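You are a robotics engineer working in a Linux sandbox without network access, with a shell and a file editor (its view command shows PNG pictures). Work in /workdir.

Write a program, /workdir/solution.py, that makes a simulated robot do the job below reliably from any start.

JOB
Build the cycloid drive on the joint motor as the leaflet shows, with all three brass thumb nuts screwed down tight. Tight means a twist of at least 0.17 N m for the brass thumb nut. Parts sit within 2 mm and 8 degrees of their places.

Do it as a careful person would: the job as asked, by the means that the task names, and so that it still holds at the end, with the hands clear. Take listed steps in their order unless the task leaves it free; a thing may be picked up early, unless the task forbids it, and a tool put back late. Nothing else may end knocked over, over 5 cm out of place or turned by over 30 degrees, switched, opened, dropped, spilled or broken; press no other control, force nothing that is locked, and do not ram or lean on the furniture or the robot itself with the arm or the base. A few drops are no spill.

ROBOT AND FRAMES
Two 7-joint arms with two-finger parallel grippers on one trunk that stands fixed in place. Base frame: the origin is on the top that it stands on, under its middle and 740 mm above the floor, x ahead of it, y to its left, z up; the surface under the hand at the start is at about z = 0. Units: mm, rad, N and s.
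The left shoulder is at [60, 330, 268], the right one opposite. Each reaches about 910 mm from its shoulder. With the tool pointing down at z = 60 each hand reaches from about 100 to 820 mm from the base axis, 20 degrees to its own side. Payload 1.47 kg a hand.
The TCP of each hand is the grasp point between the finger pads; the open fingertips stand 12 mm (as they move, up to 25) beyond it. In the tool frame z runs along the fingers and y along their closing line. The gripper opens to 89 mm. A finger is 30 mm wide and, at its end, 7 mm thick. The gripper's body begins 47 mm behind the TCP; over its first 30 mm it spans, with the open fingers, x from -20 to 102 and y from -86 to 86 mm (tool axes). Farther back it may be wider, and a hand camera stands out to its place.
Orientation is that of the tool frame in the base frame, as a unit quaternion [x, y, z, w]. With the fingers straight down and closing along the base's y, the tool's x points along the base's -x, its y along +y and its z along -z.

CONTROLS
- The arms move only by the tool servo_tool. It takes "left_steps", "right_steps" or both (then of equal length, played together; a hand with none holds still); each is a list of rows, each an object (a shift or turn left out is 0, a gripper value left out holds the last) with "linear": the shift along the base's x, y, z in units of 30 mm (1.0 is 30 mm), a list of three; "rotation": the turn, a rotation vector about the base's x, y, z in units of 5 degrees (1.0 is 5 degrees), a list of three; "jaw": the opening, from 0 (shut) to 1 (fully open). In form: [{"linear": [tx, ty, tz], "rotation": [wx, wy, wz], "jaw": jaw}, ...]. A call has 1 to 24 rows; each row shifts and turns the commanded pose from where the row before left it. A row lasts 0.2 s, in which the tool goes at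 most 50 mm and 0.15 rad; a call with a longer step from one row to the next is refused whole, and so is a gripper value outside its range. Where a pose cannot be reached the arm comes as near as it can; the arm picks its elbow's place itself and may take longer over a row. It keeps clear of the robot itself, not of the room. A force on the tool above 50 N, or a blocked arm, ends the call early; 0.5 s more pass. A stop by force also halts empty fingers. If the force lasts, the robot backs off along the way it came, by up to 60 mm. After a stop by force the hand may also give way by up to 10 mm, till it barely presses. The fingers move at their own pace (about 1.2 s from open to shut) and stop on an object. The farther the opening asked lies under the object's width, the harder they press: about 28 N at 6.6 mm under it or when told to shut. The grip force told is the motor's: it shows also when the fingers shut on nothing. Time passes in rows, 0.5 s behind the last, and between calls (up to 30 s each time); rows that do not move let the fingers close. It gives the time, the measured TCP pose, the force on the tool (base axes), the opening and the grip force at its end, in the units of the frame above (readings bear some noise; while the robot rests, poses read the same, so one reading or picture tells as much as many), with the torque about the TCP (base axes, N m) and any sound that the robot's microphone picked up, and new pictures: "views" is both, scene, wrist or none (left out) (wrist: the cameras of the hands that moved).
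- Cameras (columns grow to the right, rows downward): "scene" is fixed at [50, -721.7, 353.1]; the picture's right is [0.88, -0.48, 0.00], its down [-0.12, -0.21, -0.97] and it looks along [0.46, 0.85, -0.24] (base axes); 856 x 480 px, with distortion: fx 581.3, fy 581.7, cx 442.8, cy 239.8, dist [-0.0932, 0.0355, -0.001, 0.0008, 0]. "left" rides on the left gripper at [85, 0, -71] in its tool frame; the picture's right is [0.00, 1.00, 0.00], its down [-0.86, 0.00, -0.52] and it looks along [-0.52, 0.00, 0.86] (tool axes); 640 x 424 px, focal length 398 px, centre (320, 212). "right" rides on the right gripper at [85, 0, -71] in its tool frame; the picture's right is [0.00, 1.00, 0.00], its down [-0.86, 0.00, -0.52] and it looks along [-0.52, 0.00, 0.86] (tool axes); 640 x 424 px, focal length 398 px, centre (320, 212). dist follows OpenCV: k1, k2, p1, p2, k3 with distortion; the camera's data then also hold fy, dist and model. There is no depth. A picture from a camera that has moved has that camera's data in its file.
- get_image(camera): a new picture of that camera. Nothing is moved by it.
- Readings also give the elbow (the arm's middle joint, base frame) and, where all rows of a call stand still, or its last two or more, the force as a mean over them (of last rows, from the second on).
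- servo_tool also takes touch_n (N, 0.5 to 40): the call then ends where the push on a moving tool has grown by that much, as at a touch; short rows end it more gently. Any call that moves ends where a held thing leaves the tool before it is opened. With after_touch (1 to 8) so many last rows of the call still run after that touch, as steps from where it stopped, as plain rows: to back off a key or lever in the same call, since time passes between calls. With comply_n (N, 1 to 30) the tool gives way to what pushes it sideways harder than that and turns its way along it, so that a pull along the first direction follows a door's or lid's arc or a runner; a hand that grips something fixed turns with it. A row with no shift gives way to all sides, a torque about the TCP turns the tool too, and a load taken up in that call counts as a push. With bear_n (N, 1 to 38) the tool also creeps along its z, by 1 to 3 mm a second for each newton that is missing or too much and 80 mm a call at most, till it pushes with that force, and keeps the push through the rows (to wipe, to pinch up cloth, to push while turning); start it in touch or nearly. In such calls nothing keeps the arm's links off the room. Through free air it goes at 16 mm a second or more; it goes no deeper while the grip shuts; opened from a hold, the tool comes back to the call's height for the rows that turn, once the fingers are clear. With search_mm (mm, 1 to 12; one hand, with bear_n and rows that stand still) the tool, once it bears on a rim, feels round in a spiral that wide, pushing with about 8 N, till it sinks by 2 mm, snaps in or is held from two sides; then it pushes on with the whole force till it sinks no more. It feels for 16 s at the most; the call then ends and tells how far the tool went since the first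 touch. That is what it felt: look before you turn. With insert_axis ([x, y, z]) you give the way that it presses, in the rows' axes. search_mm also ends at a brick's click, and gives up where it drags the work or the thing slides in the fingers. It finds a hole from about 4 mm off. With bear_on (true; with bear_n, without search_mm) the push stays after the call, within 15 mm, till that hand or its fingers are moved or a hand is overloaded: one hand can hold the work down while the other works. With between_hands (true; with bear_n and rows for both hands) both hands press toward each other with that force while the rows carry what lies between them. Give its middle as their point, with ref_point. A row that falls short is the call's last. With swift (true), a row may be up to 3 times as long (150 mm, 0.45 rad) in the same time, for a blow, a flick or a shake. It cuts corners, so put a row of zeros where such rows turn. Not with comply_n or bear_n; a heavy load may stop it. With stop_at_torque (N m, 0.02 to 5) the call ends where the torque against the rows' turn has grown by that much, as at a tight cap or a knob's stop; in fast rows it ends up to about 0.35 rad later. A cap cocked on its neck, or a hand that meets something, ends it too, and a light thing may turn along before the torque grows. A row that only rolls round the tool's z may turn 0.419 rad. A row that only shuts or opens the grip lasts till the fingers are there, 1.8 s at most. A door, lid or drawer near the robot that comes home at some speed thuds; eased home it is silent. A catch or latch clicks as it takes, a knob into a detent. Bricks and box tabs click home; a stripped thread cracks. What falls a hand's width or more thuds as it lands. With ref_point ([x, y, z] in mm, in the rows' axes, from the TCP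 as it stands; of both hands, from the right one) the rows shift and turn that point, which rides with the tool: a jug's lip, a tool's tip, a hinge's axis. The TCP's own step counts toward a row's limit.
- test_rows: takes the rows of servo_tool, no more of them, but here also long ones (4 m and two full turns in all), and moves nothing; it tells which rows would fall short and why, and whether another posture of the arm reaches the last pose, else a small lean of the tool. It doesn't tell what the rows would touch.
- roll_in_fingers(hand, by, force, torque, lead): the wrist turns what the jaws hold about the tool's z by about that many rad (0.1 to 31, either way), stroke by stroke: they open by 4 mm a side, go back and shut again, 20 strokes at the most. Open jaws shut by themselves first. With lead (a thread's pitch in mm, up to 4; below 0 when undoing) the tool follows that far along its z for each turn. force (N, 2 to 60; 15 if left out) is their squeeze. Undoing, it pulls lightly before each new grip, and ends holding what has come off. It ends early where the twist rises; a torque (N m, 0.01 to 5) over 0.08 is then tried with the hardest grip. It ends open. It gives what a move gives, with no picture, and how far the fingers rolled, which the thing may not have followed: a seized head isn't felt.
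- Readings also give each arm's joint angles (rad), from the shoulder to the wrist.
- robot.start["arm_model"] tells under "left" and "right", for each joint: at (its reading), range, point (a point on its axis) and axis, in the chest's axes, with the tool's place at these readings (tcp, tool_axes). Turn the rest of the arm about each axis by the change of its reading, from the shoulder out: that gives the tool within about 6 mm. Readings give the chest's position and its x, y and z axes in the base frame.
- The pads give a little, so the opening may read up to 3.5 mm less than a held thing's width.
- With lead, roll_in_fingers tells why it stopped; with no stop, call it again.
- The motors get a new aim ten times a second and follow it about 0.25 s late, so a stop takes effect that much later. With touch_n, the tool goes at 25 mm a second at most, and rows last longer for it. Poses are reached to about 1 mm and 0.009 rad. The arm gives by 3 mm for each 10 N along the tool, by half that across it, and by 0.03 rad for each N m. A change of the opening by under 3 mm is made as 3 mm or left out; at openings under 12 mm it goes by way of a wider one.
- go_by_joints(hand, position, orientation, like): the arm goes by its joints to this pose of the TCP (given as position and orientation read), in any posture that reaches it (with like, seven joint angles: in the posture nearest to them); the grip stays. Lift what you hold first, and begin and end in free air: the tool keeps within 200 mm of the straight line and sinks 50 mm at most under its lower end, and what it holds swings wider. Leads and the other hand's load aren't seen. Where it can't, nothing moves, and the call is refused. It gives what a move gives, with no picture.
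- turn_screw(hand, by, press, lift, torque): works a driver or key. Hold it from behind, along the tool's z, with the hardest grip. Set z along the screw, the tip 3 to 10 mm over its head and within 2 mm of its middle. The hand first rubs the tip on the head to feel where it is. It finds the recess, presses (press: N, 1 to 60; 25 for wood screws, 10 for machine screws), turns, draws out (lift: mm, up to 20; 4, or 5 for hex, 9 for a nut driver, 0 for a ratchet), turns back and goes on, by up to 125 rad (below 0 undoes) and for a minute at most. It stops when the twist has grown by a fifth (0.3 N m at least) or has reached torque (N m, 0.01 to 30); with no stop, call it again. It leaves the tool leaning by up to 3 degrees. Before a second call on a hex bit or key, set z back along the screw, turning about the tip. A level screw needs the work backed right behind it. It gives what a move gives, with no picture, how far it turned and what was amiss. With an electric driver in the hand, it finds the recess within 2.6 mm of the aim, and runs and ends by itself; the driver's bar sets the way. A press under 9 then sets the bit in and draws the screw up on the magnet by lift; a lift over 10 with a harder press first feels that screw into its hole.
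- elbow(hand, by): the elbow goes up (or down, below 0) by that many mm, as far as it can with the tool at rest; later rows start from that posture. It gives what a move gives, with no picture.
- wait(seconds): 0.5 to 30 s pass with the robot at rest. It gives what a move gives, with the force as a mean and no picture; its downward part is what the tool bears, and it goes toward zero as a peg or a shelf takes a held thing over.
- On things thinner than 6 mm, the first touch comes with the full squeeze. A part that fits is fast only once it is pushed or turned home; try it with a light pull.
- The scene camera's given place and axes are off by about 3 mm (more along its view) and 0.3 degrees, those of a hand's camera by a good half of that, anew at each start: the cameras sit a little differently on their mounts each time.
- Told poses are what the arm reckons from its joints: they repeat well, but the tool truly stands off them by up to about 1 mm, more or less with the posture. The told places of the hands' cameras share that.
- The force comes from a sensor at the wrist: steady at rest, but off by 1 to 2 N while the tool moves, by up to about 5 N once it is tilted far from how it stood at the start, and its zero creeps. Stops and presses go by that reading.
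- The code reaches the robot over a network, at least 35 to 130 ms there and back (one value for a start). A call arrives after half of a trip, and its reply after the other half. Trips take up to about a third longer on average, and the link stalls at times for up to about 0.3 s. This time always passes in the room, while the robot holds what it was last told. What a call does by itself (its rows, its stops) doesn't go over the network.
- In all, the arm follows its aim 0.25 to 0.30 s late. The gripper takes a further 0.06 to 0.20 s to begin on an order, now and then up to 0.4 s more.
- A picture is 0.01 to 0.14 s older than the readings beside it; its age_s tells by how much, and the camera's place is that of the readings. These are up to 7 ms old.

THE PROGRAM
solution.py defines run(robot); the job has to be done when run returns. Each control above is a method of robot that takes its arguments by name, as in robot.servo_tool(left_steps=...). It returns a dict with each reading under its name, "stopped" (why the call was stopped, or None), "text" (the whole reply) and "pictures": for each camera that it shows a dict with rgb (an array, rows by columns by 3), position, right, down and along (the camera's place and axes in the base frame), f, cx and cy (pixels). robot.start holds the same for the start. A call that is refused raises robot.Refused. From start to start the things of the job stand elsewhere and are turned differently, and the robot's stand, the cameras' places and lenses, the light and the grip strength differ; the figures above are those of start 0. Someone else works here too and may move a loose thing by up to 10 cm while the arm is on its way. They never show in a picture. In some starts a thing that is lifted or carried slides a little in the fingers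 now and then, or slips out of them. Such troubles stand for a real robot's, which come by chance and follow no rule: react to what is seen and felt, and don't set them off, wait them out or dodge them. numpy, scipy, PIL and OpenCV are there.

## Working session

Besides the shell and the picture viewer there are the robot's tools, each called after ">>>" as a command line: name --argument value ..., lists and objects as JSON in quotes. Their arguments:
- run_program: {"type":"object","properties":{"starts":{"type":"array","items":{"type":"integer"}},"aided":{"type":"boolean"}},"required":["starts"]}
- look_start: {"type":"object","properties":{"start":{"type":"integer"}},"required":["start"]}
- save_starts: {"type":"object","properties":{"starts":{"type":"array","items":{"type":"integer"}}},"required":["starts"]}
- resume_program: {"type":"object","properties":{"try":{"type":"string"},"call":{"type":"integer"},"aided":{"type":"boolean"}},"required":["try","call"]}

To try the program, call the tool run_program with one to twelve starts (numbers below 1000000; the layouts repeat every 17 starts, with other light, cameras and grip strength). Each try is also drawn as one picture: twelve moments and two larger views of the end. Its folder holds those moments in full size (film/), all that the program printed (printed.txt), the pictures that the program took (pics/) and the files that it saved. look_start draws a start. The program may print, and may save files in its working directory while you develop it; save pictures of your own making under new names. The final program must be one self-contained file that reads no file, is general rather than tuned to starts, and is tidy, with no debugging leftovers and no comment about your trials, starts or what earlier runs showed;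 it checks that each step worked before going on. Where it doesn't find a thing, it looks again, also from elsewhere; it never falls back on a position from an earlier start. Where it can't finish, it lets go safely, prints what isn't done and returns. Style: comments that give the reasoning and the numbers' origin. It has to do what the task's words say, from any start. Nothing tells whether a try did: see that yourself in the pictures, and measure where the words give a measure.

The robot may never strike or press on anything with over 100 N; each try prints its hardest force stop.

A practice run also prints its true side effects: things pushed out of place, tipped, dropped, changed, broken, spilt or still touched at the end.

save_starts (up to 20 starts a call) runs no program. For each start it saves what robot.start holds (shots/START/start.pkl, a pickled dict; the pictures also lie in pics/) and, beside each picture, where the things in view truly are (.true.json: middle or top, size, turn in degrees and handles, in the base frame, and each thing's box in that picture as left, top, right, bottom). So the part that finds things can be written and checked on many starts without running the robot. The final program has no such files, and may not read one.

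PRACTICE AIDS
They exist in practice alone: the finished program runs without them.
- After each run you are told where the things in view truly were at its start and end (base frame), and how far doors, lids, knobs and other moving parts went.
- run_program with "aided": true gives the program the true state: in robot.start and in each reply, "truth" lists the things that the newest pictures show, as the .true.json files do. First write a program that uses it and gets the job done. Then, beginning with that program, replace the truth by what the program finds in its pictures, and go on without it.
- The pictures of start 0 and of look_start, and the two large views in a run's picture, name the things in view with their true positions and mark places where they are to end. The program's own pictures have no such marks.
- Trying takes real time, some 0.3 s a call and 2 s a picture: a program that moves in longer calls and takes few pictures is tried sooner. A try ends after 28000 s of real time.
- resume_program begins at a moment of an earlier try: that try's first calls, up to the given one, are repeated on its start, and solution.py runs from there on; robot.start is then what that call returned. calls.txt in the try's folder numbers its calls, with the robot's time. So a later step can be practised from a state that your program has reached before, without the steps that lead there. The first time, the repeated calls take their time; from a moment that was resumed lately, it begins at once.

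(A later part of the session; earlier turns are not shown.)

>>> run_program --starts '[0]'

```text
start 0: the program ran to its end; ended at 95 s after 96 calls; force stops 0; side effects: none; picture: runs/003_start0/film.png
truly, at the start (base frame, mm): bronze roller middle [397.0, 255.0, 7.0], turned -110.0 degrees; bronze roller middle [221.0, 187.0, 7.0], turned 35.0 degrees; bronze roller middle [553.0, 264.0, 7.0], turned 132.0 degrees; bronze roller middle [360.0, 454.0, 7.0], turned 80.0 degrees; bronze roller middle [363.0, 354.0, 7.0], turned -90.0 degrees; bronze roller middle [425.0, 188.0, 7.0], turned -5.0 degrees; small bearing middle [266.0, -175.0, 7.0], turned 74.0 degrees; large bearing middle [488.0, 16.0, 5.0], turned -72.0 degrees; lobed disc middle [332.0, -166.0, 9.0], turned -86.0 degrees; output hub middle [174.0, -219.0, 25.0], turned 143.0 degrees; three-armed cover middle [471.0, -170.0, 9.0], turned -89.0 degrees; brass thumb nut middle [198.0, -113.0, 7.0], turned 128.0 degrees; brass thumb nut middle [421.0, 373.0, 7.0], turned -65.0 degrees; brass thumb nut middle [262.0, 131.0, 7.0], turned -130.0 degrees; cycloid drive leaflet middle [657.0, -69.0, 133.0], turned -88.0 degrees
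truly, at the end (base frame, mm): bronze roller middle [397.0, 255.0, 7.0], turned -110.0 degrees; bronze roller middle [221.0, 187.0, 7.0], turned 35.0 degrees; bronze roller middle [553.0, 264.0, 7.0], turned 132.0 degrees; bronze roller middle [360.0, 454.0, 7.0], turned 80.0 degrees; bronze roller middle [363.0, 354.0, 7.0], turned -90.0 degrees; bronze roller middle [425.0, 188.0, 7.0], turned -5.0 degrees; small bearing middle [250.0, -99.0, 7.0], turned 71.0 degrees; large bearing middle [488.0, 16.0, 5.0], turned -72.0 degrees; lobed disc middle [332.0, -166.0, 9.0], turned -86.0 degrees; output hub middle [174.0, -219.0, 25.0], turned 143.0 degrees; three-armed cover middle [471.0, -170.0, 9.0], turned -89.0 degrees; brass thumb nut middle [198.0, -113.0, 7.0], turned 128.0 degrees; brass thumb nut middle [421.0, 373.0, 7.0], turned -65.0 degrees; brass thumb nut middle [262.0, 131.0, 7.0], turned -130.0 degrees; cycloid drive leaflet middle [657.0, -69.0, 133.0], turned -88.0 degrees
 57.1] err [ 0.97 -1.3   0.54] rot [ 0.0047 -0.0007 -0.0055] q [ 2.719 -1.337 -1.635  1.976 -1.632  1.414 -1.566] t 66.8
right go [492.8  14.7 117.6] err [-1.   0.5  0. ] rot [-0.0002  0.002   0.002 ] q [ 2.705 -1.276 -1.522  1.955 -1.527  1.491 -1.602] t 67.9
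right go [420   0 180] err [0.8 0.3 0.5] rot [ 0.004 -0.004  0.002] q [ 2.663 -1.26  -1.342  1.95  -1.201  1.656 -1.62 ] t 69.2
right go [373.2  28.  110.3] err [-0.09 -0.7  -0.33] rot [-0.0014  0.0047  0.0025] q [ 2.834 -1.48  -1.499  1.686 -0.932  1.721 -1.702] t 70.6
right go [312.4  28.  115.2] err [0.44 0.4  0.44] rot [ 0.0005  0.0013 -0.004 ] q [ 2.733 -1.194 -1.415  2.325 -1.424  1.511 -1.196] t 72.5
right go [331.7  28.  118.9] err [-0.62 -0.1  -0.62] rot [-0.002  0.002  0.004] q [ 2.717 -1.283 -1.431  2.166 -1.253  1.524 -1.391] t 73.5
right go [333.3  24.2 118.9] err [0.58 0.09 1.28] rot [ 0.0045 -0.0003  0.0011] q [ 2.714 -1.372 -1.393  2.169 -1.307  1.599 -2.178] t 75.4
right go [337.   22.7 118.9] err [ 0.1  -0.02 -0.82] rot [ 0.0028 -0.     -0.002 ] q [ 2.723 -1.435 -1.372  2.166 -1.346  1.655 -2.941] t 77.3
right go [337.   64.2 110.3] err [  0.17 -17.19   3.67] rot [ 0.2252 -0.003  -0.0043] q [ 3.063 -1.192 -1.569  1.833 -1.15   1.787 -2.965] t 78.7
right go [337.  -11.6 108.5] err [0.23 3.83 0.55] rot [-0.0549  0.0017 -0.0003] q [ 2.293 -1.702 -1.421  2.501 -1.559  1.365 -3.065] t 80.5
right go [309.4  -0.4 108.5] err [-0.09 -0.17 -0.65] rot [-0.0068 -0.0006 -0.0017] q [ 2.393 -1.587 -1.396  2.672 -1.833  1.471 -2.012] t 82.4
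right go [399.6  47.3  84.4] err [-22.15 -13.25   5.53] rot [ 0.2013 -0.3239  0.0979] q [ 3.061 -1.433 -1.628  1.393 -0.843  1.894 -2.189] t 85.1
right go [377.4  34.1 149.9] err [  2.2  -1.5 -20.1] rot [ 0.0024 -0.0004 -0.012 ] q [ 3.061 -1.288 -1.689  1.381 -0.702  1.878 -2.22 ] t 86.2
right go [ 420 -200  250] err [-0.6  0.6 -0.4] rot [ 0.    -0.002 -0.002] q [ 1.944 -1.136 -1.068  2.203 -0.929  1.676 -1.986] t 88.8
left go [420 300 200] err [ 0.1 -0.2 -0.2] rot [ 0.002  0.002 -0.002] q [-1.11  -0.716  1.037  2.419  0.644  1.218  2.683] t 90.5
left go [433.2 255.   35.3] err [ 0.11  0.7  -0.23] rot [ 0.0044 -0.0016  0.0009] q [-2.049 -0.785  2.089  2.009  0.661  1.403  2.786] t 91.8
left go [404.4 255.   53.5] err [-0.09  0.1   0.15] rot [-0.0062  0.0033  0.0012] q [-1.016 -0.394  1.473  2.782  1.044  0.326  2.649] t 93.8
left go [404.3 255.1 113.7] err [ 0.  -0.9  0.7] rot [ 0.0042 -0.006  -0.0015] q [-0.764 -0.672  1.131  2.768  0.948  0.651  2.719] t 94.9
```

```bash
cd /workdir; cat runs/003_start0/printed.txt | cut -c1-180 | head -82; cat > dev/sheet.py <<'EOF'
import pickle,numpy as np,cv2,sys
def sheet(ims, out, cols=3, gain=1.5):
    h=max(i.shape[0] for i in ims); w=max(i.shape[1] for i in ims)
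    rows=-(-len(ims)//cols)
    W=np.zeros((rows*h,cols*w,3),np.uint8)
    for k,i in enumerate(ims):
        W[(k//cols)*h:(k//cols)*h+i.shape[0],(k%cols)*w:(k%cols)*w+i.shape[1]]=np.clip(i*gain,0,255)
    cv2.imwrite(out,W[:,:,::-1])
def crop(im,cx,cy,r,size):
    M=np.array([[size/(2*r),0,size/2-cx*size/(2*r)],[0,size/(2*r),size/2-cy*size/(2*r)]])
    return cv2.warpAffine(im,M,(size,size),flags=cv2.INTER_CUBIC)
EOF
cd dev; python3 -c "
from sheet import *
P=pickle.load(open('../runs/003_start0/P.pkl','rb'))
R={'disc':135,'cover':190,'sb':70,'hub':110,'nut':60,'lb':80,'roller':50}
ims=[crop(P[k]['rgb'],320,212,R[k[:-1]],400) for k in P if k[:-1] in R]
sheet(ims,'../pics/parts.png',4)
"
```

```text
right go [ 420 -100  200] err [-0.4 -0.4  0.6] rot [0.002 0.    0.   ] q [ 0.435 -0.113  0.129  2.248  0.017  1.005 -2.587] t 1.6
step [0, 0, 0] (0, 0, 0) 1 0 -> [-0.2  0.2 -0.2] [-0.002  0.     0.   ] abs [ 419.4 -100.2  200.4] [0.0, 1.0, 0.0, 0.0] [0.2 0.1 0. ] 2.5
step [0, 0, 0] (0, 0, 0) 1 0 -> [0. 0. 0.] [0. 0. 0.] abs [ 419.4 -100.2  200.4] [0.0, 1.0, 0.0, 0.0] [0.2 0.1 0. ] 3.3
step [0, 0, 0] (0, 0, 0) 1 0 -> [0.1 0.  0. ] [0. 0. 0.] abs [ 419.5 -100.2  200.4] [0.0, 1.0, 0.0, 0.0] [0.1 0.1 0.1] 4.1
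step [0.3, 0, 0] (0, 0, 0) 1 0 -> [-0.1  0.1  0. ] [0. 0. 0.] abs [ 419.4 -100.1  200.4] [0.0, 1.0, 0.0, 0.0] [ 0.1  0.1 -0.1] 4.9
step [0.3, 0, 0] (0, 0, 0) 1 0 -> [ 1.4  0.6 -0.1] [0. 0. 0.] abs [420.8 -99.5 200.3] [0.0, 1.0, 0.0, 0.0] [0.1 0.2 0. ] 5.7
step [0.3, 0, 0] (0, 0, 0) 1 0 -> [-0.1  0.  -0.1] [0. 0. 0.] abs [420.7 -99.5 200.2] [0.0, 1.0, 0.0, 0.0] [ 0.   0.1 -0.1] 6.7
step [0.3, 0, 0] (0, 0, 0) 1 0 -> [0.  0.  0.1] [0. 0. 0.] abs [420.7 -99.5 200.3] [0.0, 1.0, 0.0, 0.0] [ 0.1  0.1 -0.1] 7.5
step [0.3, 0, 0] (0, 0, 0) 1 0 -> [0. 0. 0.] [0. 0. 0.] abs [420.7 -99.5 200.3] [0.0, 1.0, 0.0, 0.0] [0.1 0.1 0.1] 8.3
step [0.3, 0, 0] (0, 0, 0) 1 0 -> [ 1.2 -0.7 -0.1] [ 0.     0.    -0.002] abs [ 421.9 -100.2  200.2] [0.001, 1.0, 0.0, 0.0] [ 0.   0.  -0.2] 9.1
step [-0.5, 0, 0] (0, 0, 0) 1 0 -> [-1.4  0.6  0.2] [0.    0.    0.002] abs [420.5 -99.6 200.4] [0.0, 1.0, 0.0, 0.0] [ 0.   0.2 -0.1] 9.9
step [-0.5, 0, 0] (0, 0, 0) 1 0 -> [ 0.1 -0.1  0. ] [0. 0. 0.] abs [420.6 -99.7 200.4] [0.0, 1.0, 0.0, 0.0] [-0.1  0.2 -0.2] 10.7
step [-0.5, 0, 0] (0, 0, 0) 1 0 -> [0. 0. 0.] [0. 0. 0.] abs [420.6 -99.7 200.4] [0.0, 1.0, 0.0, 0.0] [ 0.   0.2 -0.3] 11.5
step [-0.5, 0, 0] (0, 0, 0) 1 0 -> [-1.3 -0.5 -0.2] [0. 0. 0.] abs [ 419.3 -100.2  200.2] [0.0, 1.0, 0.0, 0.0] [ 0.   0.4 -0.3] 12.3
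step [0, 0.3, 0] (0, 0, 0) 1 0 -> [0.1 0.  0. ] [0. 0. 0.] abs [ 419.4 -100.2  200.2] [0.0, 1.0, 0.0, 0.0] [ 0.   0.2 -0.2] 13.2
step [0, 0.3, 0] (0, 0, 0) 1 0 -> [ 0.6  0.9 -0.1] [0. 0. 0.] abs [420.  -99.3 200.1] [0.0, 1.0, 0.0, 0.0] [0.  0.1 0. ] 14.0
step [0, 0.3, 0] (0, 0, 0) 1 0 -> [ 0.  -0.1  0. ] [0. 0. 0.] abs [420.  -99.4 200.1] [0.0, 1.0, 0.0, 0.0] [-0.1  0.3 -0.3] 14.8
step [0, 0.3, 0] (0, 0, 0) 1 0 -> [-1.1  0.5 -0.1] [0. 0. 0.] abs [418.9 -98.9 200. ] [0.0, 1.0, 0.0, 0.0] [ 0.   0.1 -0.2] 15.6
step [0, 0, -0.3] (0, 0, 0) 1 0 -> [ 0.1 -0.1  0.1] [0. 0. 0.] abs [419.  -99.  200.1] [0.0, 1.0, 0.0, 0.0] [ 0.   0.3 -0.2] 16.4
step [0, 0, -0.3] (0, 0, 0) 1 0 -> [-0.1  0.3 -1.3] [0. 0. 0.] abs [418.9 -98.7 198.8] [0.0, 1.0, 0.0, 0.0] [ 0.4  0.1 -0.1] 17.2
step [0, 0, -0.3] (0, 0, 0) 1 0 -> [0.  0.  0.1] [0. 0. 0.] abs [418.9 -98.7 198.9] [0.0, 1.0, 0.0, 0.0] [ 0.1  0.1 -0.2] 18.0
step [0, 0, -0.3] (0, 0, 0) 1 0 -> [0. 0. 0.] [0. 0. 0.] abs [418.9 -98.7 198.9] [0.0, 1.0, 0.0, 0.0] [ 0.2  0.1 -0.3] 18.8
step [0, 0, 0] (0, 0.004, 0) 1 0 -> [0. 0. 0.] [0. 0. 0.] abs [418.9 -98.7 198.9] [0.0, 1.0, 0.0, 0.0] [ 0.   0.  -0.2] 19.6
step [0, 0, 0] (0, 0.004, 0) 1 0 -> [ 0.2 -0.2  0. ] [0.004 0.006 0.   ] abs [419.1 -98.9 198.9] [0.0, 1.0, 0.002, -0.003] [ 0.2  0.1 -0.2] 20.4
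step [0, 0, -20] (0, 0, 0) 4 2 -> [  0.2  -0.1 -20.5] [-0.     0.002  0.   ] abs [419.3 -99.  178.4] [0.0, 1.0, 0.002, -0.004] [ 0.1 -0.1  0.1] 22.3
step [0, 0, -20] (0, 0, 0) 4 2 -> [  0.3   0.2 -19.5] [ 0.    -0.002 -0.   ] abs [419.6 -98.8 158.9] [0.0, 1.0, 0.002, -0.003] [ 0.2  0.  -0.1] 24.1
step [0, 0, -20] (0, 0, 0) 4 2 -> [  0.    0.  -20.3] [-0.     0.002  0.   ] abs [419.6 -98.8 138.6] [0.0, 1.0, 0.002, -0.004] [-0.1  0.1  0.1] 25.9
step [0, 0, 20] (0, 0, 0) 1 0 -> [ 0.3 -0.2 20.4] [-0.006 -0.002 -0.002] abs [419.9 -99.  159. ] [0.001, 1.0, -0.001, -0.003] [0.  0.2 0. ] 26.7
step [0, 0, 0] (0, 0, 0) 1 0 -> [-0.4  0.   0. ] [0.    0.002 0.002] abs [419.5 -99.  159. ] [0.0, 1.0, -0.001, -0.004] [0.1 0.  0. ] 27.6
step [0, 0, 20] (0, 0, 0) 1 0 -> [-0.3  0.3 19.9] [-0.    -0.002  0.   ] abs [419.2 -98.7 178.9] [0.0, 1.0, -0.001, -0.003] [0.2 0.3 0.2] 28.4
step [0, 0, 0] (0, 0, 0) 1 0 -> [ 0.1  0.  -0.2] [ 0.     0.002 -0.   ] abs [419.3 -98.7 178.7] [0.0, 1.0, -0.001, -0.004] [0.1 0.2 0. ] 29.2
step [0, 0, 20] (0, 0, 0) 1 0 -> [ 0.2 -0.2 19.8] [-0.    -0.002  0.   ] abs [419.5 -98.9 198.5] [0.0, 1.0, -0.001, -0.003] [ 0.2  0.2 -0.2] 30.1
step [0, 0, 0] (0, 0, 0) 1 0 -> [0.2 0.  0.1] [ 0.     0.002 -0.   ] abs [419.7 -98.9 198.6] [0.0, 1.0, -0.001, -0.004] [ 0.2  0.3 -0.3] 30.9
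t: 30.9
left_position: [462.1, 354.9, 373.3]
left_orientation: [0.001, 1.0, 0.0, 0.0]
left_force: [-0.1, 0.2, 0.0]
left_mean force: [-0.13, 0.15, 0.05]
left_torque: [-0.03, -0.02, 0.0]
left_gripper_width: 88.7
left_finger_force: 0.0
left_joint angles: [-1.312, -0.506, 0.934, 1.861, 0.401, 1.597, 2.709]
left_elbow: [71.0, 208.0, 539.0]
right_position: [419.7, -98.9, 198.6]
right_orientation: [0.0, 1.0, -0.001, -0.004]
right_force: [0.2, 0.3, -0.3]
right_mean force: [0.11, 0.19, -0.23]
right_torque: [-0.05, 0.03, 0.01]
right_gripper_width: 88.7
right_finger_force: 0.1
right_joint angles: [0.433, -0.101, 0.134, 2.239, 0.019, 1.011, -2.585]
right_elbow: [76.9, -314.0, 565.1]
right joints allow a turn about the tool's z of: [5.585, -0.349]
chest position: [0.0, 0.1, 268.1]
chest axes: [[1.0, 0.0, 0.0], [0.0, 1.0, 0.0], [0.0, 0.0, 1.0]]
right go [ 368.2 -166.    40.3] err [-0.59 -0.2  -0.13] rot [0.0025 0.0066 0.0014] q [ 0.319  0.326  0.056  2.217  0.195  1.121 -2.901] t 32.3
right go [ 335.8 -166.    57.1] err [ 0.57 -0.2   0.14] rot [ 0.0005 -0.0106 -0.004 ] q [ 0.265 -0.229  0.293  2.944 -0.356  0.206 -2.236] t 34.2
right go [ 336.4 -166.2  117.2] err [-0.3  0.8 -0.4] rot [ 0.002  -0.      0.0003] q [ 0.459 -0.473  0.152  2.911 -0.161  0.489 -2.403] t 35.3
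right go [ 507.2 -170.    70.3] err [-0.09 -0.8   1.27] rot [ 0.0019  0.0028 -0.0005] q [ 0.333  0.63  -0.075  1.614  0.182  1.431 -2.955] t 37.2
right go [ 453.5 -170.    78.1] err [ 0.32  0.1  -0.33] rot [-0.004  -0.0007 -0.0005] q [ 0.515  0.023 -0.126  2.594 -0.319  0.309 -2.457] t 39.1
right go [ 453.8 -169.9  137.8] err [-0.6 -0.1  0.3] rot [ 0.0003  0.002  -0.002 ] q [ 0.522 -0.145 -0.112  2.557 -0.241  0.513 -2.532] t 40.1
right go [ 302.2 -175.    40.3] err [ 0.21  0.1  -0.73] rot [0.0044 0.0028 0.0009] q [ 0.557  0.166 -0.136  2.461  0.274  1.04  -2.93 ] t 42.0
right go [ 269.8 -175.    57.1] err [-0.13 -0.2   0.34] rot [-0.0057 -0.0047 -0.0027] q [ 0.522 -0.485  0.227  3.131 -0.23   0.305 -2.194] t 43.9
right go [ 269.7 -175.2  117.4] err [-0.1  0.8 -0.2] rot [0.0017 0.004  0.0022] q [ 0.654 -0.775  0.117  3.07  -0.15   0.665 -2.285] t 45.1
right go [ 300 -200  150] err [ 0.6 -0.9 -0.3] rot [0.002  0.     0.0003] q [ 5.780e-01 -8.200e-01 -2.000e-03  2.998e+00 -2.010e-01  7.630e-01
 -2.435e+00] t 46.1
right go [ 210.2 -219.    85.3] err [-0.69  0.1   0.77] rot [-0.0014  0.0008  0.0025] q [ 0.73  -0.309 -0.337  2.796  0.127  1.14  -2.794] t 47.9
right go [ 156.5 -219.    93.1] err [14.42  1.5  -1.53] rot [-0.002   0.194  -0.0002] q [ 1.702 -2.012 -1.117  3.163 -1.169  2.012 -1.445] t 50.6
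right go [ 234.7 -219.    60.6] err [ 0.22 -0.9  -0.59] rot [-0.004   0.0052 -0.0069] q [ 1.995 -1.695 -1.716  2.274 -0.763  1.923 -1.817] t 53.0
right go [ 234.9 -219.9  120. ] err [-0.1  0.4  0.1] rot [-0.     -0.0072  0.    ] q [ 1.995 -1.639 -1.576  2.292 -0.613  1.955 -1.754] t 54.1
right go [ 300 -100  180] err [-0.5 -0.3  0.3] rot [-0.004  0.006  0.004] q [ 2.253 -1.34  -1.103  2.475 -1.054  1.667 -1.48 ] t 56.4
right go [ 234.2 -113.    40.3] err [-0.19 -0.2   0.37] rot [-0.0005 -0.0036 -0.0019] q [ 2.224 -1.571 -1.616  2.482 -1.068  1.55  -1.588] t 57.8
right go [ 201.8 -113.    57.1] err [ 0.17 -0.3  -0.36] rot [0.0017 0.0013 0.0022] q [ 2.272 -1.328 -1.333  2.95  -1.51   1.501 -1.031] t 59.7
right go [ 202.  -113.3  116.7] err [-0.1  0.1  0.1] rot [0.002  0.     0.0002] q [ 2.267 -1.377 -1.065  2.897 -1.257  1.611 -1.087] t 60.8
right go [ 300 -100  180] err [-0.2  0.5 -0.1] rot [-0.006  0.004  0.006] q [ 2.295 -1.408 -1.098  2.466 -1.091  1.73  -1.45 ] t 62.0
right go [420   0 180] err [ 0.3 -0.1  0.1] rot [-0.002  0.002 -0.004] q [ 2.676 -1.292 -1.326  1.943 -1.218  1.689 -1.607] t 63.4
right go [524.2  16.   40.3] err [-7.09 -0.7   8.27] rot [ 0.0005 -0.0409  0.0019] q [ 3.063 -1.527 -1.595  1.089 -1.087  1.827 -2.075] t 65.0
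right go [491.8  16.   57.1] err [ 0.97 -1.3   0.54] rot [ 0.0047 -0.0007 -0.0055] q [ 2.719 -1.337 -1.635  1.976 -1.632  1.414 -1.566] t 66.8
right go [492.8  14.7 117.6] err [-1.   0.5  0. ] rot [-0.0002  0.002   0.002 ] q [ 2.705 -1.276 -1.522  1.955 -1.527  1.491 -1.602] t 67.9
right go [420   0 180] err [0.8 0.3 0.5] rot [ 0.004 -0.004  0.002] q [ 2.663 -1.26  -1.342  1.95  -1.201  1.656 -1.62 ] t 69.2
right go [373.2  28.  110.3] err [-0.09 -0.7  -0.33] rot [-0.0014  0.0047  0.0025] q [ 2.834 -1.48  -1.499  1.686 -0.932  1.721 -1.702] t 70.6
right go [312.4  28.  115.2] err [0.44 0.4  0.44] rot [ 0.0005  0.0013 -0.004 ] q [ 2.733 -1.194 -1.415  2.325 -1.424  1.511 -1.196] t 72.5
```

View /workdir/pics/parts.png

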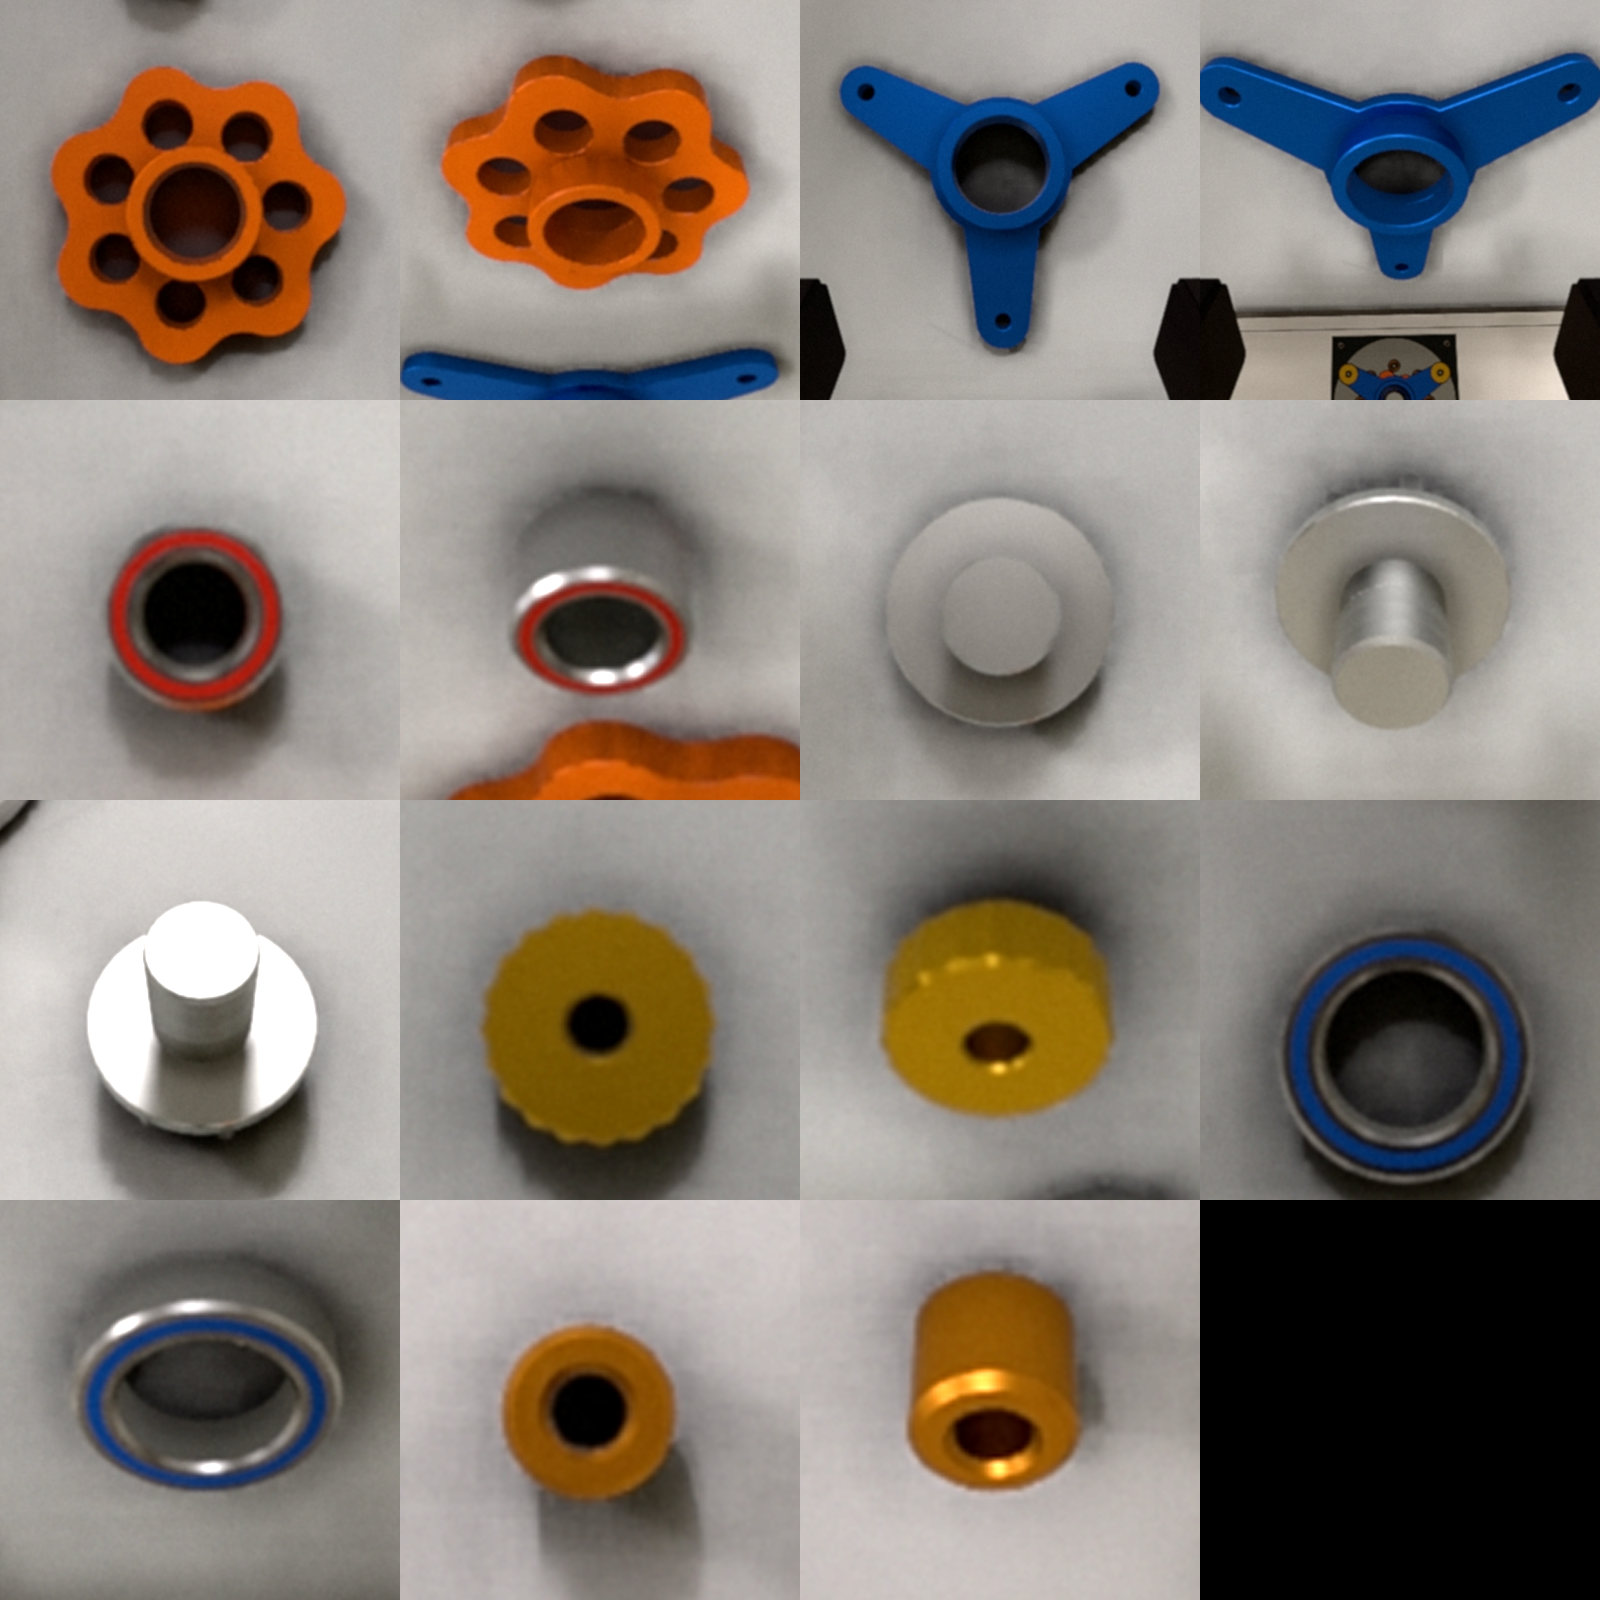

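```bash
cd /workdir/dev; python3 -c "
from sheet import *
P=pickle.load(open('../runs/003_start0/P.pkl','rb'))
ims=[crop(P[f'motor{k}']['rgb'],320,212,205,640) for k in (0,1,2,4,6,7)]
sheet(ims,'../pics/motor.png',3)
"
```

```text
(no output)
```

View /workdir/pics/motor.png

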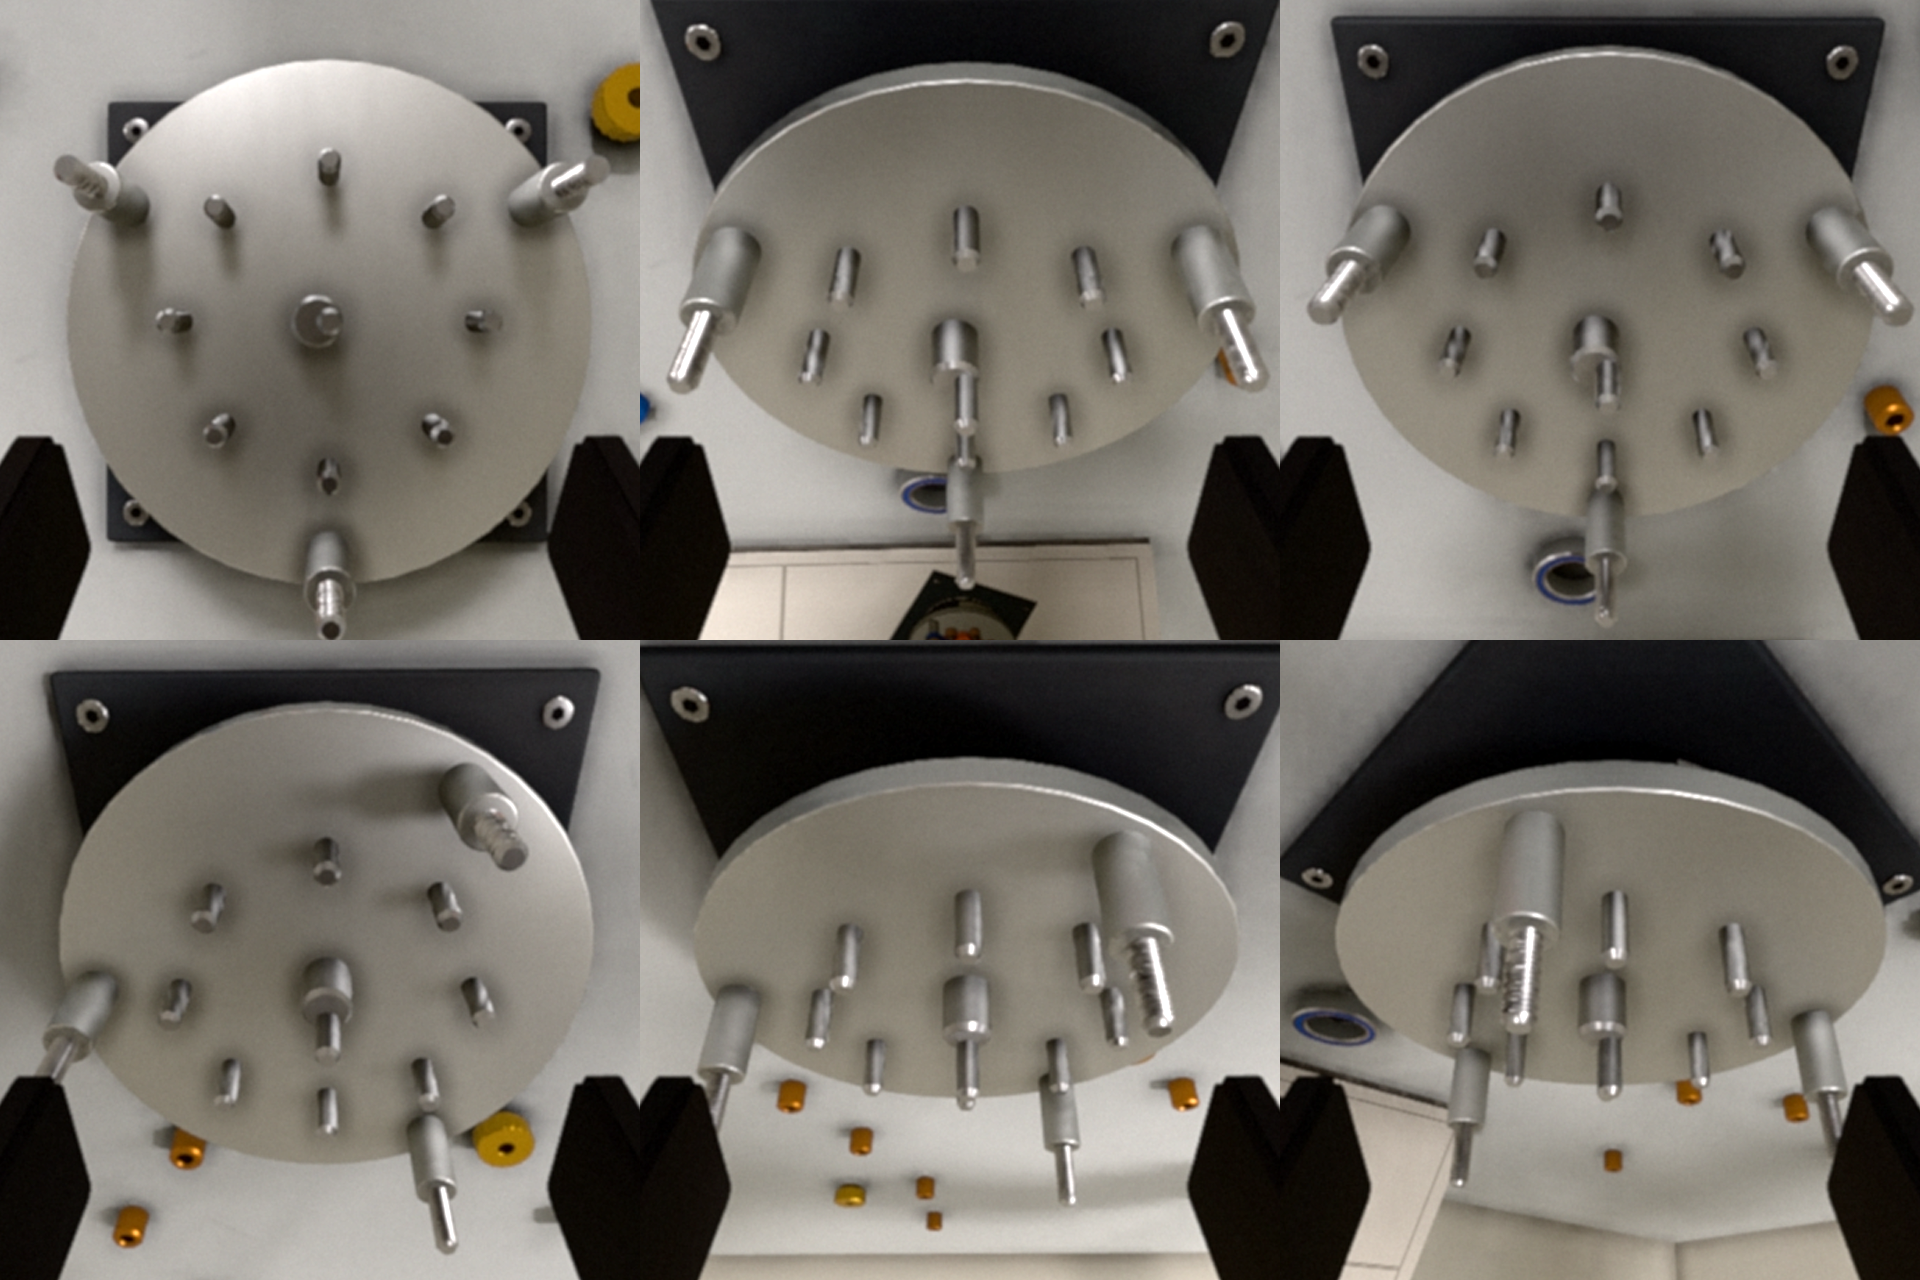

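```bash
cd /workdir/dev; python3 -c "
from sheet import *
from base import *
ims=[]
for s in range(17):
    d=pickle.load(open(f'../shots/{s}/start.pkl','rb'))
    for c in ('left','right'):
        p=d['pictures'][c]; R=Rot.from_quat(d[c+'_orientation']).as_matrix()
        g=p['rgb'].astype(float).mean(2)
        # finger tip row and inner corner
        out=[]
        for x0,x1 in ((100,200),(440,540)):
            m=g[250:400,x0:x1]<22
            ys,xs=np.nonzero(m)
            out+= [ys.min()+250, (xs.max() if x0<300 else xs.min())+x0] if len(ys) else [0,0]
        print(s,c,np.round(R.T@(p['position']-np.array(d[c+'_position'])),1),np.round(R.T@p['along'],4),np.round(R.T@p['right'],4),p['f'],p['cx'],p['cy'],d[c+'_gripper_width'],[int(a) for a in out],p['rgb'][:100].reshape(-1,3).mean(0).round())
        if c=='right': ims.append(cv2.resize(p['rgb'],None,fx=.5,fy=.5,interpolation=cv2.INTER_AREA))
sheet(ims,'../pics/rights.png',6,1)
"
```

```text
0 left [ 85.8   0.7 -70.8] [-0.5164  0.0022  0.8564] [ 0.0018  1.     -0.0014] 397.7 320.0 212.0 88.7 [257, 194, 281, 465] [115. 109. 105.]
0 right [ 85.4  -0.1 -69.9] [-5.159e-01  7.000e-04  8.567e-01] [ 0.e+00  1.e+00 -9.e-04] 397.7 320.0 212.0 88.7 [278, 196, 287, 440] [93. 93. 92.]
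1 left [ 85.7  -0.7 -70.8] [-5.168e-01 -4.000e-04  8.560e-01] [-1.4e-03  1.0e+00 -3.0e-04] 397.7 320.0 212.0 89.0 [258, 199, 281, 466] [93. 89. 81.]
1 right [ 85.1  -0.5 -70.1] [-5.161e-01 -8.000e-04  8.564e-01] [-1.4e-03  1.0e+00  1.0e-04] 397.7 320.0 212.0 89.0 [280, 164, 254, 468] [103.  91.  79.]
2 left [ 84.6  -0.7 -70.7] [-0.5172  0.0034  0.8559] [ 6.0e-04  1.0e+00 -3.6e-03] 397.7 320.0 212.0 88.9 [262, 199, 275, 461] [118. 114. 101.]
2 right [ 84.8  -0.2 -70.2] [-0.516   0.0029  0.8566] [ 0.0016  1.     -0.0024] 397.7 320.0 212.0 88.9 [285, 169, 267, 440] [112. 113. 105.]
3 left [ 85.3  -1.3 -70.8] [-5.17e-01  1.00e-04  8.56e-01] [-0.0018  1.     -0.0012] 397.7 320.0 212.0 88.8 [265, 199, 273, 473] [100.  96.  81.]
3 right [ 84.7  -0.4 -70. ] [-0.5164  0.0013  0.8563] [-3.0e-04  1.0e+00 -1.6e-03] 397.7 320.0 212.0 88.8 [282, 167, 250, 440] [107. 107.  95.]
4 left [ 85.7   0.2 -70.9] [-5.173e-01  8.000e-04  8.558e-01] [-9.0e-04  1.0e+00 -1.5e-03] 397.7 320.0 212.0 88.8 [278, 199, 278, 466] [91. 89. 80.]
4 right [ 85.4  -0.2 -70.1] [-5.166e-01 -2.000e-04  8.562e-01] [-5.e-04  1.e+00  0.e+00] 397.7 320.0 212.0 88.8 [273, 195, 250, 440] [107. 107.  99.]
5 left [ 84.6  -1.1 -71. ] [-5.171e-01  2.000e-04  8.559e-01] [-5.e-04  1.e+00 -6.e-04] 397.7 320.0 212.0 88.7 [258, 197, 282, 465] [100.  98.  87.]
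5 right [ 85.   -0.1 -69.9] [-0.5177  0.0014  0.8556] [ 6.0e-04  1.0e+00 -1.3e-03] 397.7 320.0 212.0 88.7 [250, 199, 285, 465] [118. 114. 101.]
6 left [ 84.5   0.7 -70.9] [-0.5178 -0.001   0.8554] [-1.0e-04  1.0e+00  1.2e-03] 397.7 320.0 212.0 88.9 [263, 199, 277, 440] [105. 102.  93.]
6 right [ 84.9   0.1 -70. ] [-5.183e-01 -5.000e-04  8.552e-01] [5.e-04 1.e+00 8.e-04] 397.7 320.0 212.0 88.9 [282, 167, 250, 449] [97. 91. 83.]
7 left [ 85.1   0.6 -71. ] [-5.178e-01  1.000e-04  8.555e-01] [-7.e-04  1.e+00 -5.e-04] 397.7 320.0 212.0 88.8 [253, 193, 287, 472] [87. 82. 73.]
7 right [ 85.5   0.1 -70.1] [-5.178e-01 -5.000e-04  8.555e-01] [-5.e-04  1.e+00  3.e-04] 397.7 320.0 212.0 88.8 [282, 173, 266, 471] [107. 108. 102.]
8 left [ 85.9   0.6 -70.9] [-5.166e-01  5.000e-04  8.561e-01] [-2.e-04  1.e+00 -7.e-04] 397.7 320.0 212.0 88.9 [250, 199, 280, 464] [92. 88. 74.]
8 right [ 85.5  -0.1 -70. ] [-5.171e-01 -2.000e-04  8.559e-01] [-1.6e-03  1.0e+00 -7.0e-04] 397.7 320.0 212.0 88.9 [276, 160, 250, 443] [88. 85. 74.]
9 left [ 85.9   0.9 -71. ] [-0.5166 -0.001   0.8562] [-4.e-04  1.e+00  8.e-04] 397.7 320.0 212.0 88.8 [250, 199, 283, 440] [124. 117. 112.]
9 right [ 85.3  -0.1 -69.7] [-5.165e-01 -2.000e-04  8.563e-01] [-3.e-04  1.e+00  0.e+00] 397.7 320.0 212.0 88.8 [282, 167, 254, 440] [103.  99.  92.]
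10 left [ 85.5   0.8 -70.8] [-0.515   0.0016  0.8572] [ 2.1e-03  1.0e+00 -5.0e-04] 397.7 320.0 212.0 88.8 [277, 199, 277, 462] [144. 146. 137.]
10 right [ 85.4  -0.1 -69.9] [-0.5161  0.0018  0.8566] [ 0.0013  1.     -0.0014] 397.7 320.0 212.0 88.8 [278, 170, 253, 458] [115. 110. 102.]
11 left [ 84.4   0.7 -70.6] [-5.172e-01 -6.000e-04  8.559e-01] [-8.e-04  1.e+00  2.e-04] 397.7 320.0 212.0 88.9 [253, 199, 250, 440] [103. 101.  87.]
11 right [ 85.    0.2 -70.1] [-5.168e-01 -2.000e-04  8.561e-01] [-1.e-04  1.e+00  2.e-04] 397.7 320.0 212.0 88.9 [251, 168, 250, 443] [88. 89. 79.]
12 left [ 84.5  -0.7 -70.6] [-0.517  -0.0013  0.856 ] [-1.0e-04  1.0e+00  1.4e-03] 397.7 320.0 212.0 88.8 [272, 199, 250, 467] [102. 102.  96.]
12 right [ 84.9   0.  -70.3] [-0.5169 -0.0014  0.856 ] [-3.0e-04  1.0e+00  1.4e-03] 397.7 320.0 212.0 88.8 [284, 188, 284, 440] [86. 90. 87.]
13 left [ 85.1   1.1 -70.8] [-0.5189  0.0009  0.8549] [ 5.e-04  1.e+00 -6.e-04] 397.7 320.0 212.0 88.8 [250, 199, 285, 461] [82. 75. 64.]
13 right [ 85.2   0.2 -69.9] [-5.177e-01  2.000e-04  8.555e-01] [ 2.e-04  1.e+00 -1.e-04] 397.7 320.0 212.0 88.8 [282, 168, 282, 440] [93. 85. 75.]
14 left [ 84.    0.3 -70.9] [-5.171e-01 -5.000e-04  8.560e-01] [-1.7e-03  1.0e+00 -5.0e-04] 397.7 320.0 212.0 88.9 [250, 199, 277, 440] [94. 91. 82.]
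14 right [ 84.8   0.4 -70.1] [-5.163e-01  7.000e-04  8.565e-01] [-4.0e-04  1.0e+00 -1.2e-03] 397.7 320.0 212.0 88.9 [281, 197, 255, 440] [94. 91. 83.]
15 left [ 84.3  -0.5 -70.8] [-5.176e-01 -3.000e-04  8.556e-01] [-1.e-03  1.e+00 -3.e-04] 397.7 320.0 212.0 88.8 [258, 199, 276, 440] [82. 84. 78.]
15 right [ 85.1   0.2 -70.1] [-5.167e-01  1.000e-04  8.562e-01] [-1.e-03  1.e+00 -7.e-04] 397.7 320.0 212.0 88.8 [277, 168, 250, 450] [103. 106. 103.]
16 left [ 84.5  -1.  -70.5] [-0.5176  0.0014  0.8556] [ 1.9e-03  1.0e+00 -4.0e-04] 397.7 320.0 212.0 88.7 [250, 199, 287, 440] [115. 107.  97.]
16 right [ 84.7  -0.1 -69.9] [-5.179e-01  3.000e-04  8.555e-01] [8.e-04 1.e+00 1.e-04] 397.7 320.0 212.0 88.7 [285, 168, 250, 440] [105. 102.  95.]
```

View /workdir/pics/rights.png

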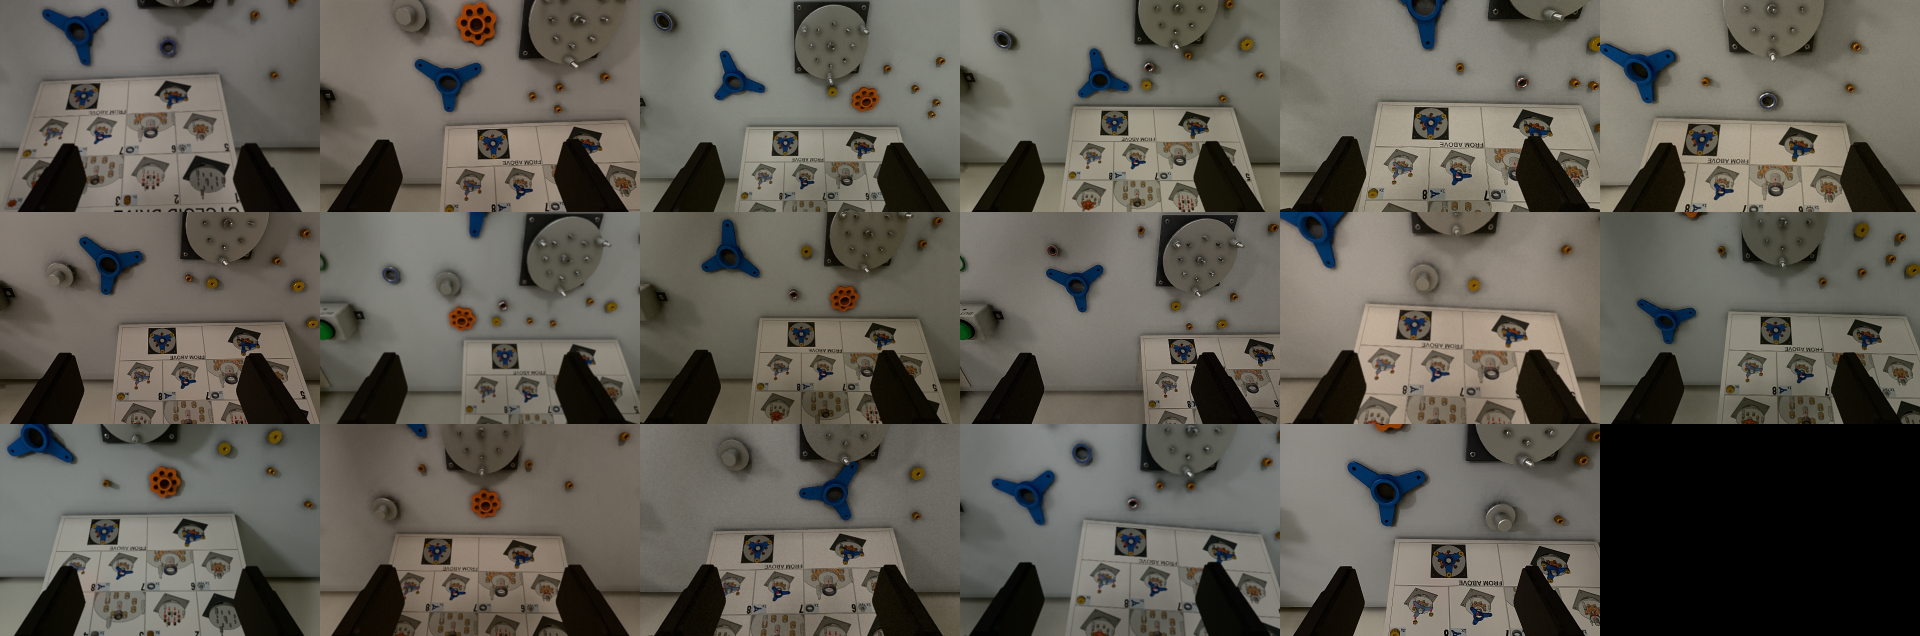

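```bash
cd /workdir/dev; python3 -c "
from sheet import *
from base import *
np.set_printoptions(suppress=True)
P=pickle.load(open('../runs/003_start0/P.pkl','rb'))
for k,p in P.items():
    R=p['R']
    print(k,np.round(R.T@(p['position']-p['tcp']),1),np.round(R.T@p['along'],4),np.round(R.T@p['right'],4),p['age_s'],np.round(p['position']-p['tcp'],1))
"
```

```text
disc0 [ 84.6  -0.2 -69.7] [-0.5172  0.001   0.8559] [ 0.0011  1.     -0.0006] 0.026 [-35.8  -0.5 103.6]
disc1 [ 85.5  -0.3 -70. ] [-0.5158  0.0014  0.8567] [-0.0009  1.     -0.0022] 0.032 [-100.7    0.1   45.6]
cover0 [ 84.7   0.2 -69.2] [-0.5168 -0.0003  0.8561] [-0.0004  1.      0.0001] 0.039 [-36.6   0.  103.1]
cover1 [ 85.5  -0.1 -69.9] [-0.5158  0.0005  0.8566] [-0.0006  1.     -0.001 ] 0.023 [-100.2    0.1   46.5]
sb0 [ 85.2   0.2 -69.8] [-0.5166  0.0007  0.8562] [ 0.0013  1.     -0.0001] 0.043 [-36.7  -0.3 103.8]
sb1 [ 85.4   0.1 -70. ] [-0.515   0.0007  0.8572] [ 0.0004  1.     -0.0006] 0.03 [-100.3    0.6   46.2]
hub0 [ 85.   -0.1 -69.9] [-0.5165  0.0013  0.8563] [ 0.001   1.     -0.0009] 0.041 [-36.7   0.  103.8]
hub1 [ 85.   -0.  -70.1] [-0.5166  0.0008  0.8562] [-0.0005  1.     -0.0012] 0.034 [-88.8   0.1  65.2]
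hub2 [ 85.    0.1 -70.1] [-0.5176  0.0001  0.8557] [0.0013 1.     0.0008] 0.019 [ 18.2   0.4 108.6]
nut0 [ 85.2  -0.1 -69.7] [-0.5169  0.      0.856 ] [0.0005 1.     0.0002] 0.029 [-37.4   0.  103.5]
nut1 [ 85.5   0.1 -70.1] [-0.5159  0.0004  0.8567] [ 0.0001  1.     -0.0004] 0.026 [-100.1   -0.2   46.9]
lb0 [ 84.7   0.1 -70. ] [-0.515   0.0014  0.8572] [-0.0026  1.     -0.0032] 0.018 [-40.6   0.  102.1]
lb1 [ 85.7   0.1 -70.2] [-0.5159  0.0022  0.8566] [ 0.0014  1.     -0.0017] 0.025 [-100.4    0.4   46.8]
motor0 [ 84.9   0.  -69.9] [-0.5165  0.0005  0.8563] [ 0.0004  1.     -0.0003] 0.024 [-36.2   0.1 103.8]
motor1 [ 85.3  -0.4 -70.3] [-0.5166  0.0008  0.8562] [ 0.001   1.     -0.0004] 0.021 [-100.     0.    47.1]
motor2 [ 85.1  -0.3 -69.9] [-0.5159  0.0009  0.8566] [-0.0006  1.     -0.0014] 0.048 [-85.   -0.5  70.1]
motor3 [ 85.1  -0.1 -69.5] [-0.5172  0.0019  0.8558] [-0.0003  1.     -0.0024] 0.032 [-59.2 -61.5  69.2]
motor4 [ 85.3   0.6 -69.7] [-0.5175  0.0012  0.8557] [-0.0004  1.     -0.0016] 0.038 [ -0.8 -85.5  69.5]
motor5 [ 85.4   0.5 -69.8] [-0.5195  0.0013  0.8545] [ 0.0005  1.     -0.0012] 0.033 [ -1.  -59.4  92.9]
motor6 [ 85.2  -0.1 -70. ] [-0.516   0.0019  0.8567] [-0.0001  1.     -0.0024] 0.04 [   0.  -105.8   31. ]
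motor7 [ 85.6  -0.  -70.4] [-0.5165  0.0035  0.8562] [ 0.0004  1.     -0.004 ] 0.036 [-75.3 -77.1  25.8]
motor8 [ 84.6  -0.1 -69.9] [-0.5153  0.0015  0.8569] [ 0.0014  1.     -0.001 ] 0.036 [-17.8 -16.9 106.9]
roller0 [ 86.1   0.6 -70.2] [-0.5155  0.0001  0.8569] [ 0.0002  1.     -0.    ] 0.032 [-37.7   0.1 104.5]
roller1 [ 85.7   0.9 -71.4] [-0.5154  0.0019  0.8569] [-0.0006  1.     -0.0024] 0.019 [-100.5    1.1   48.3]
```

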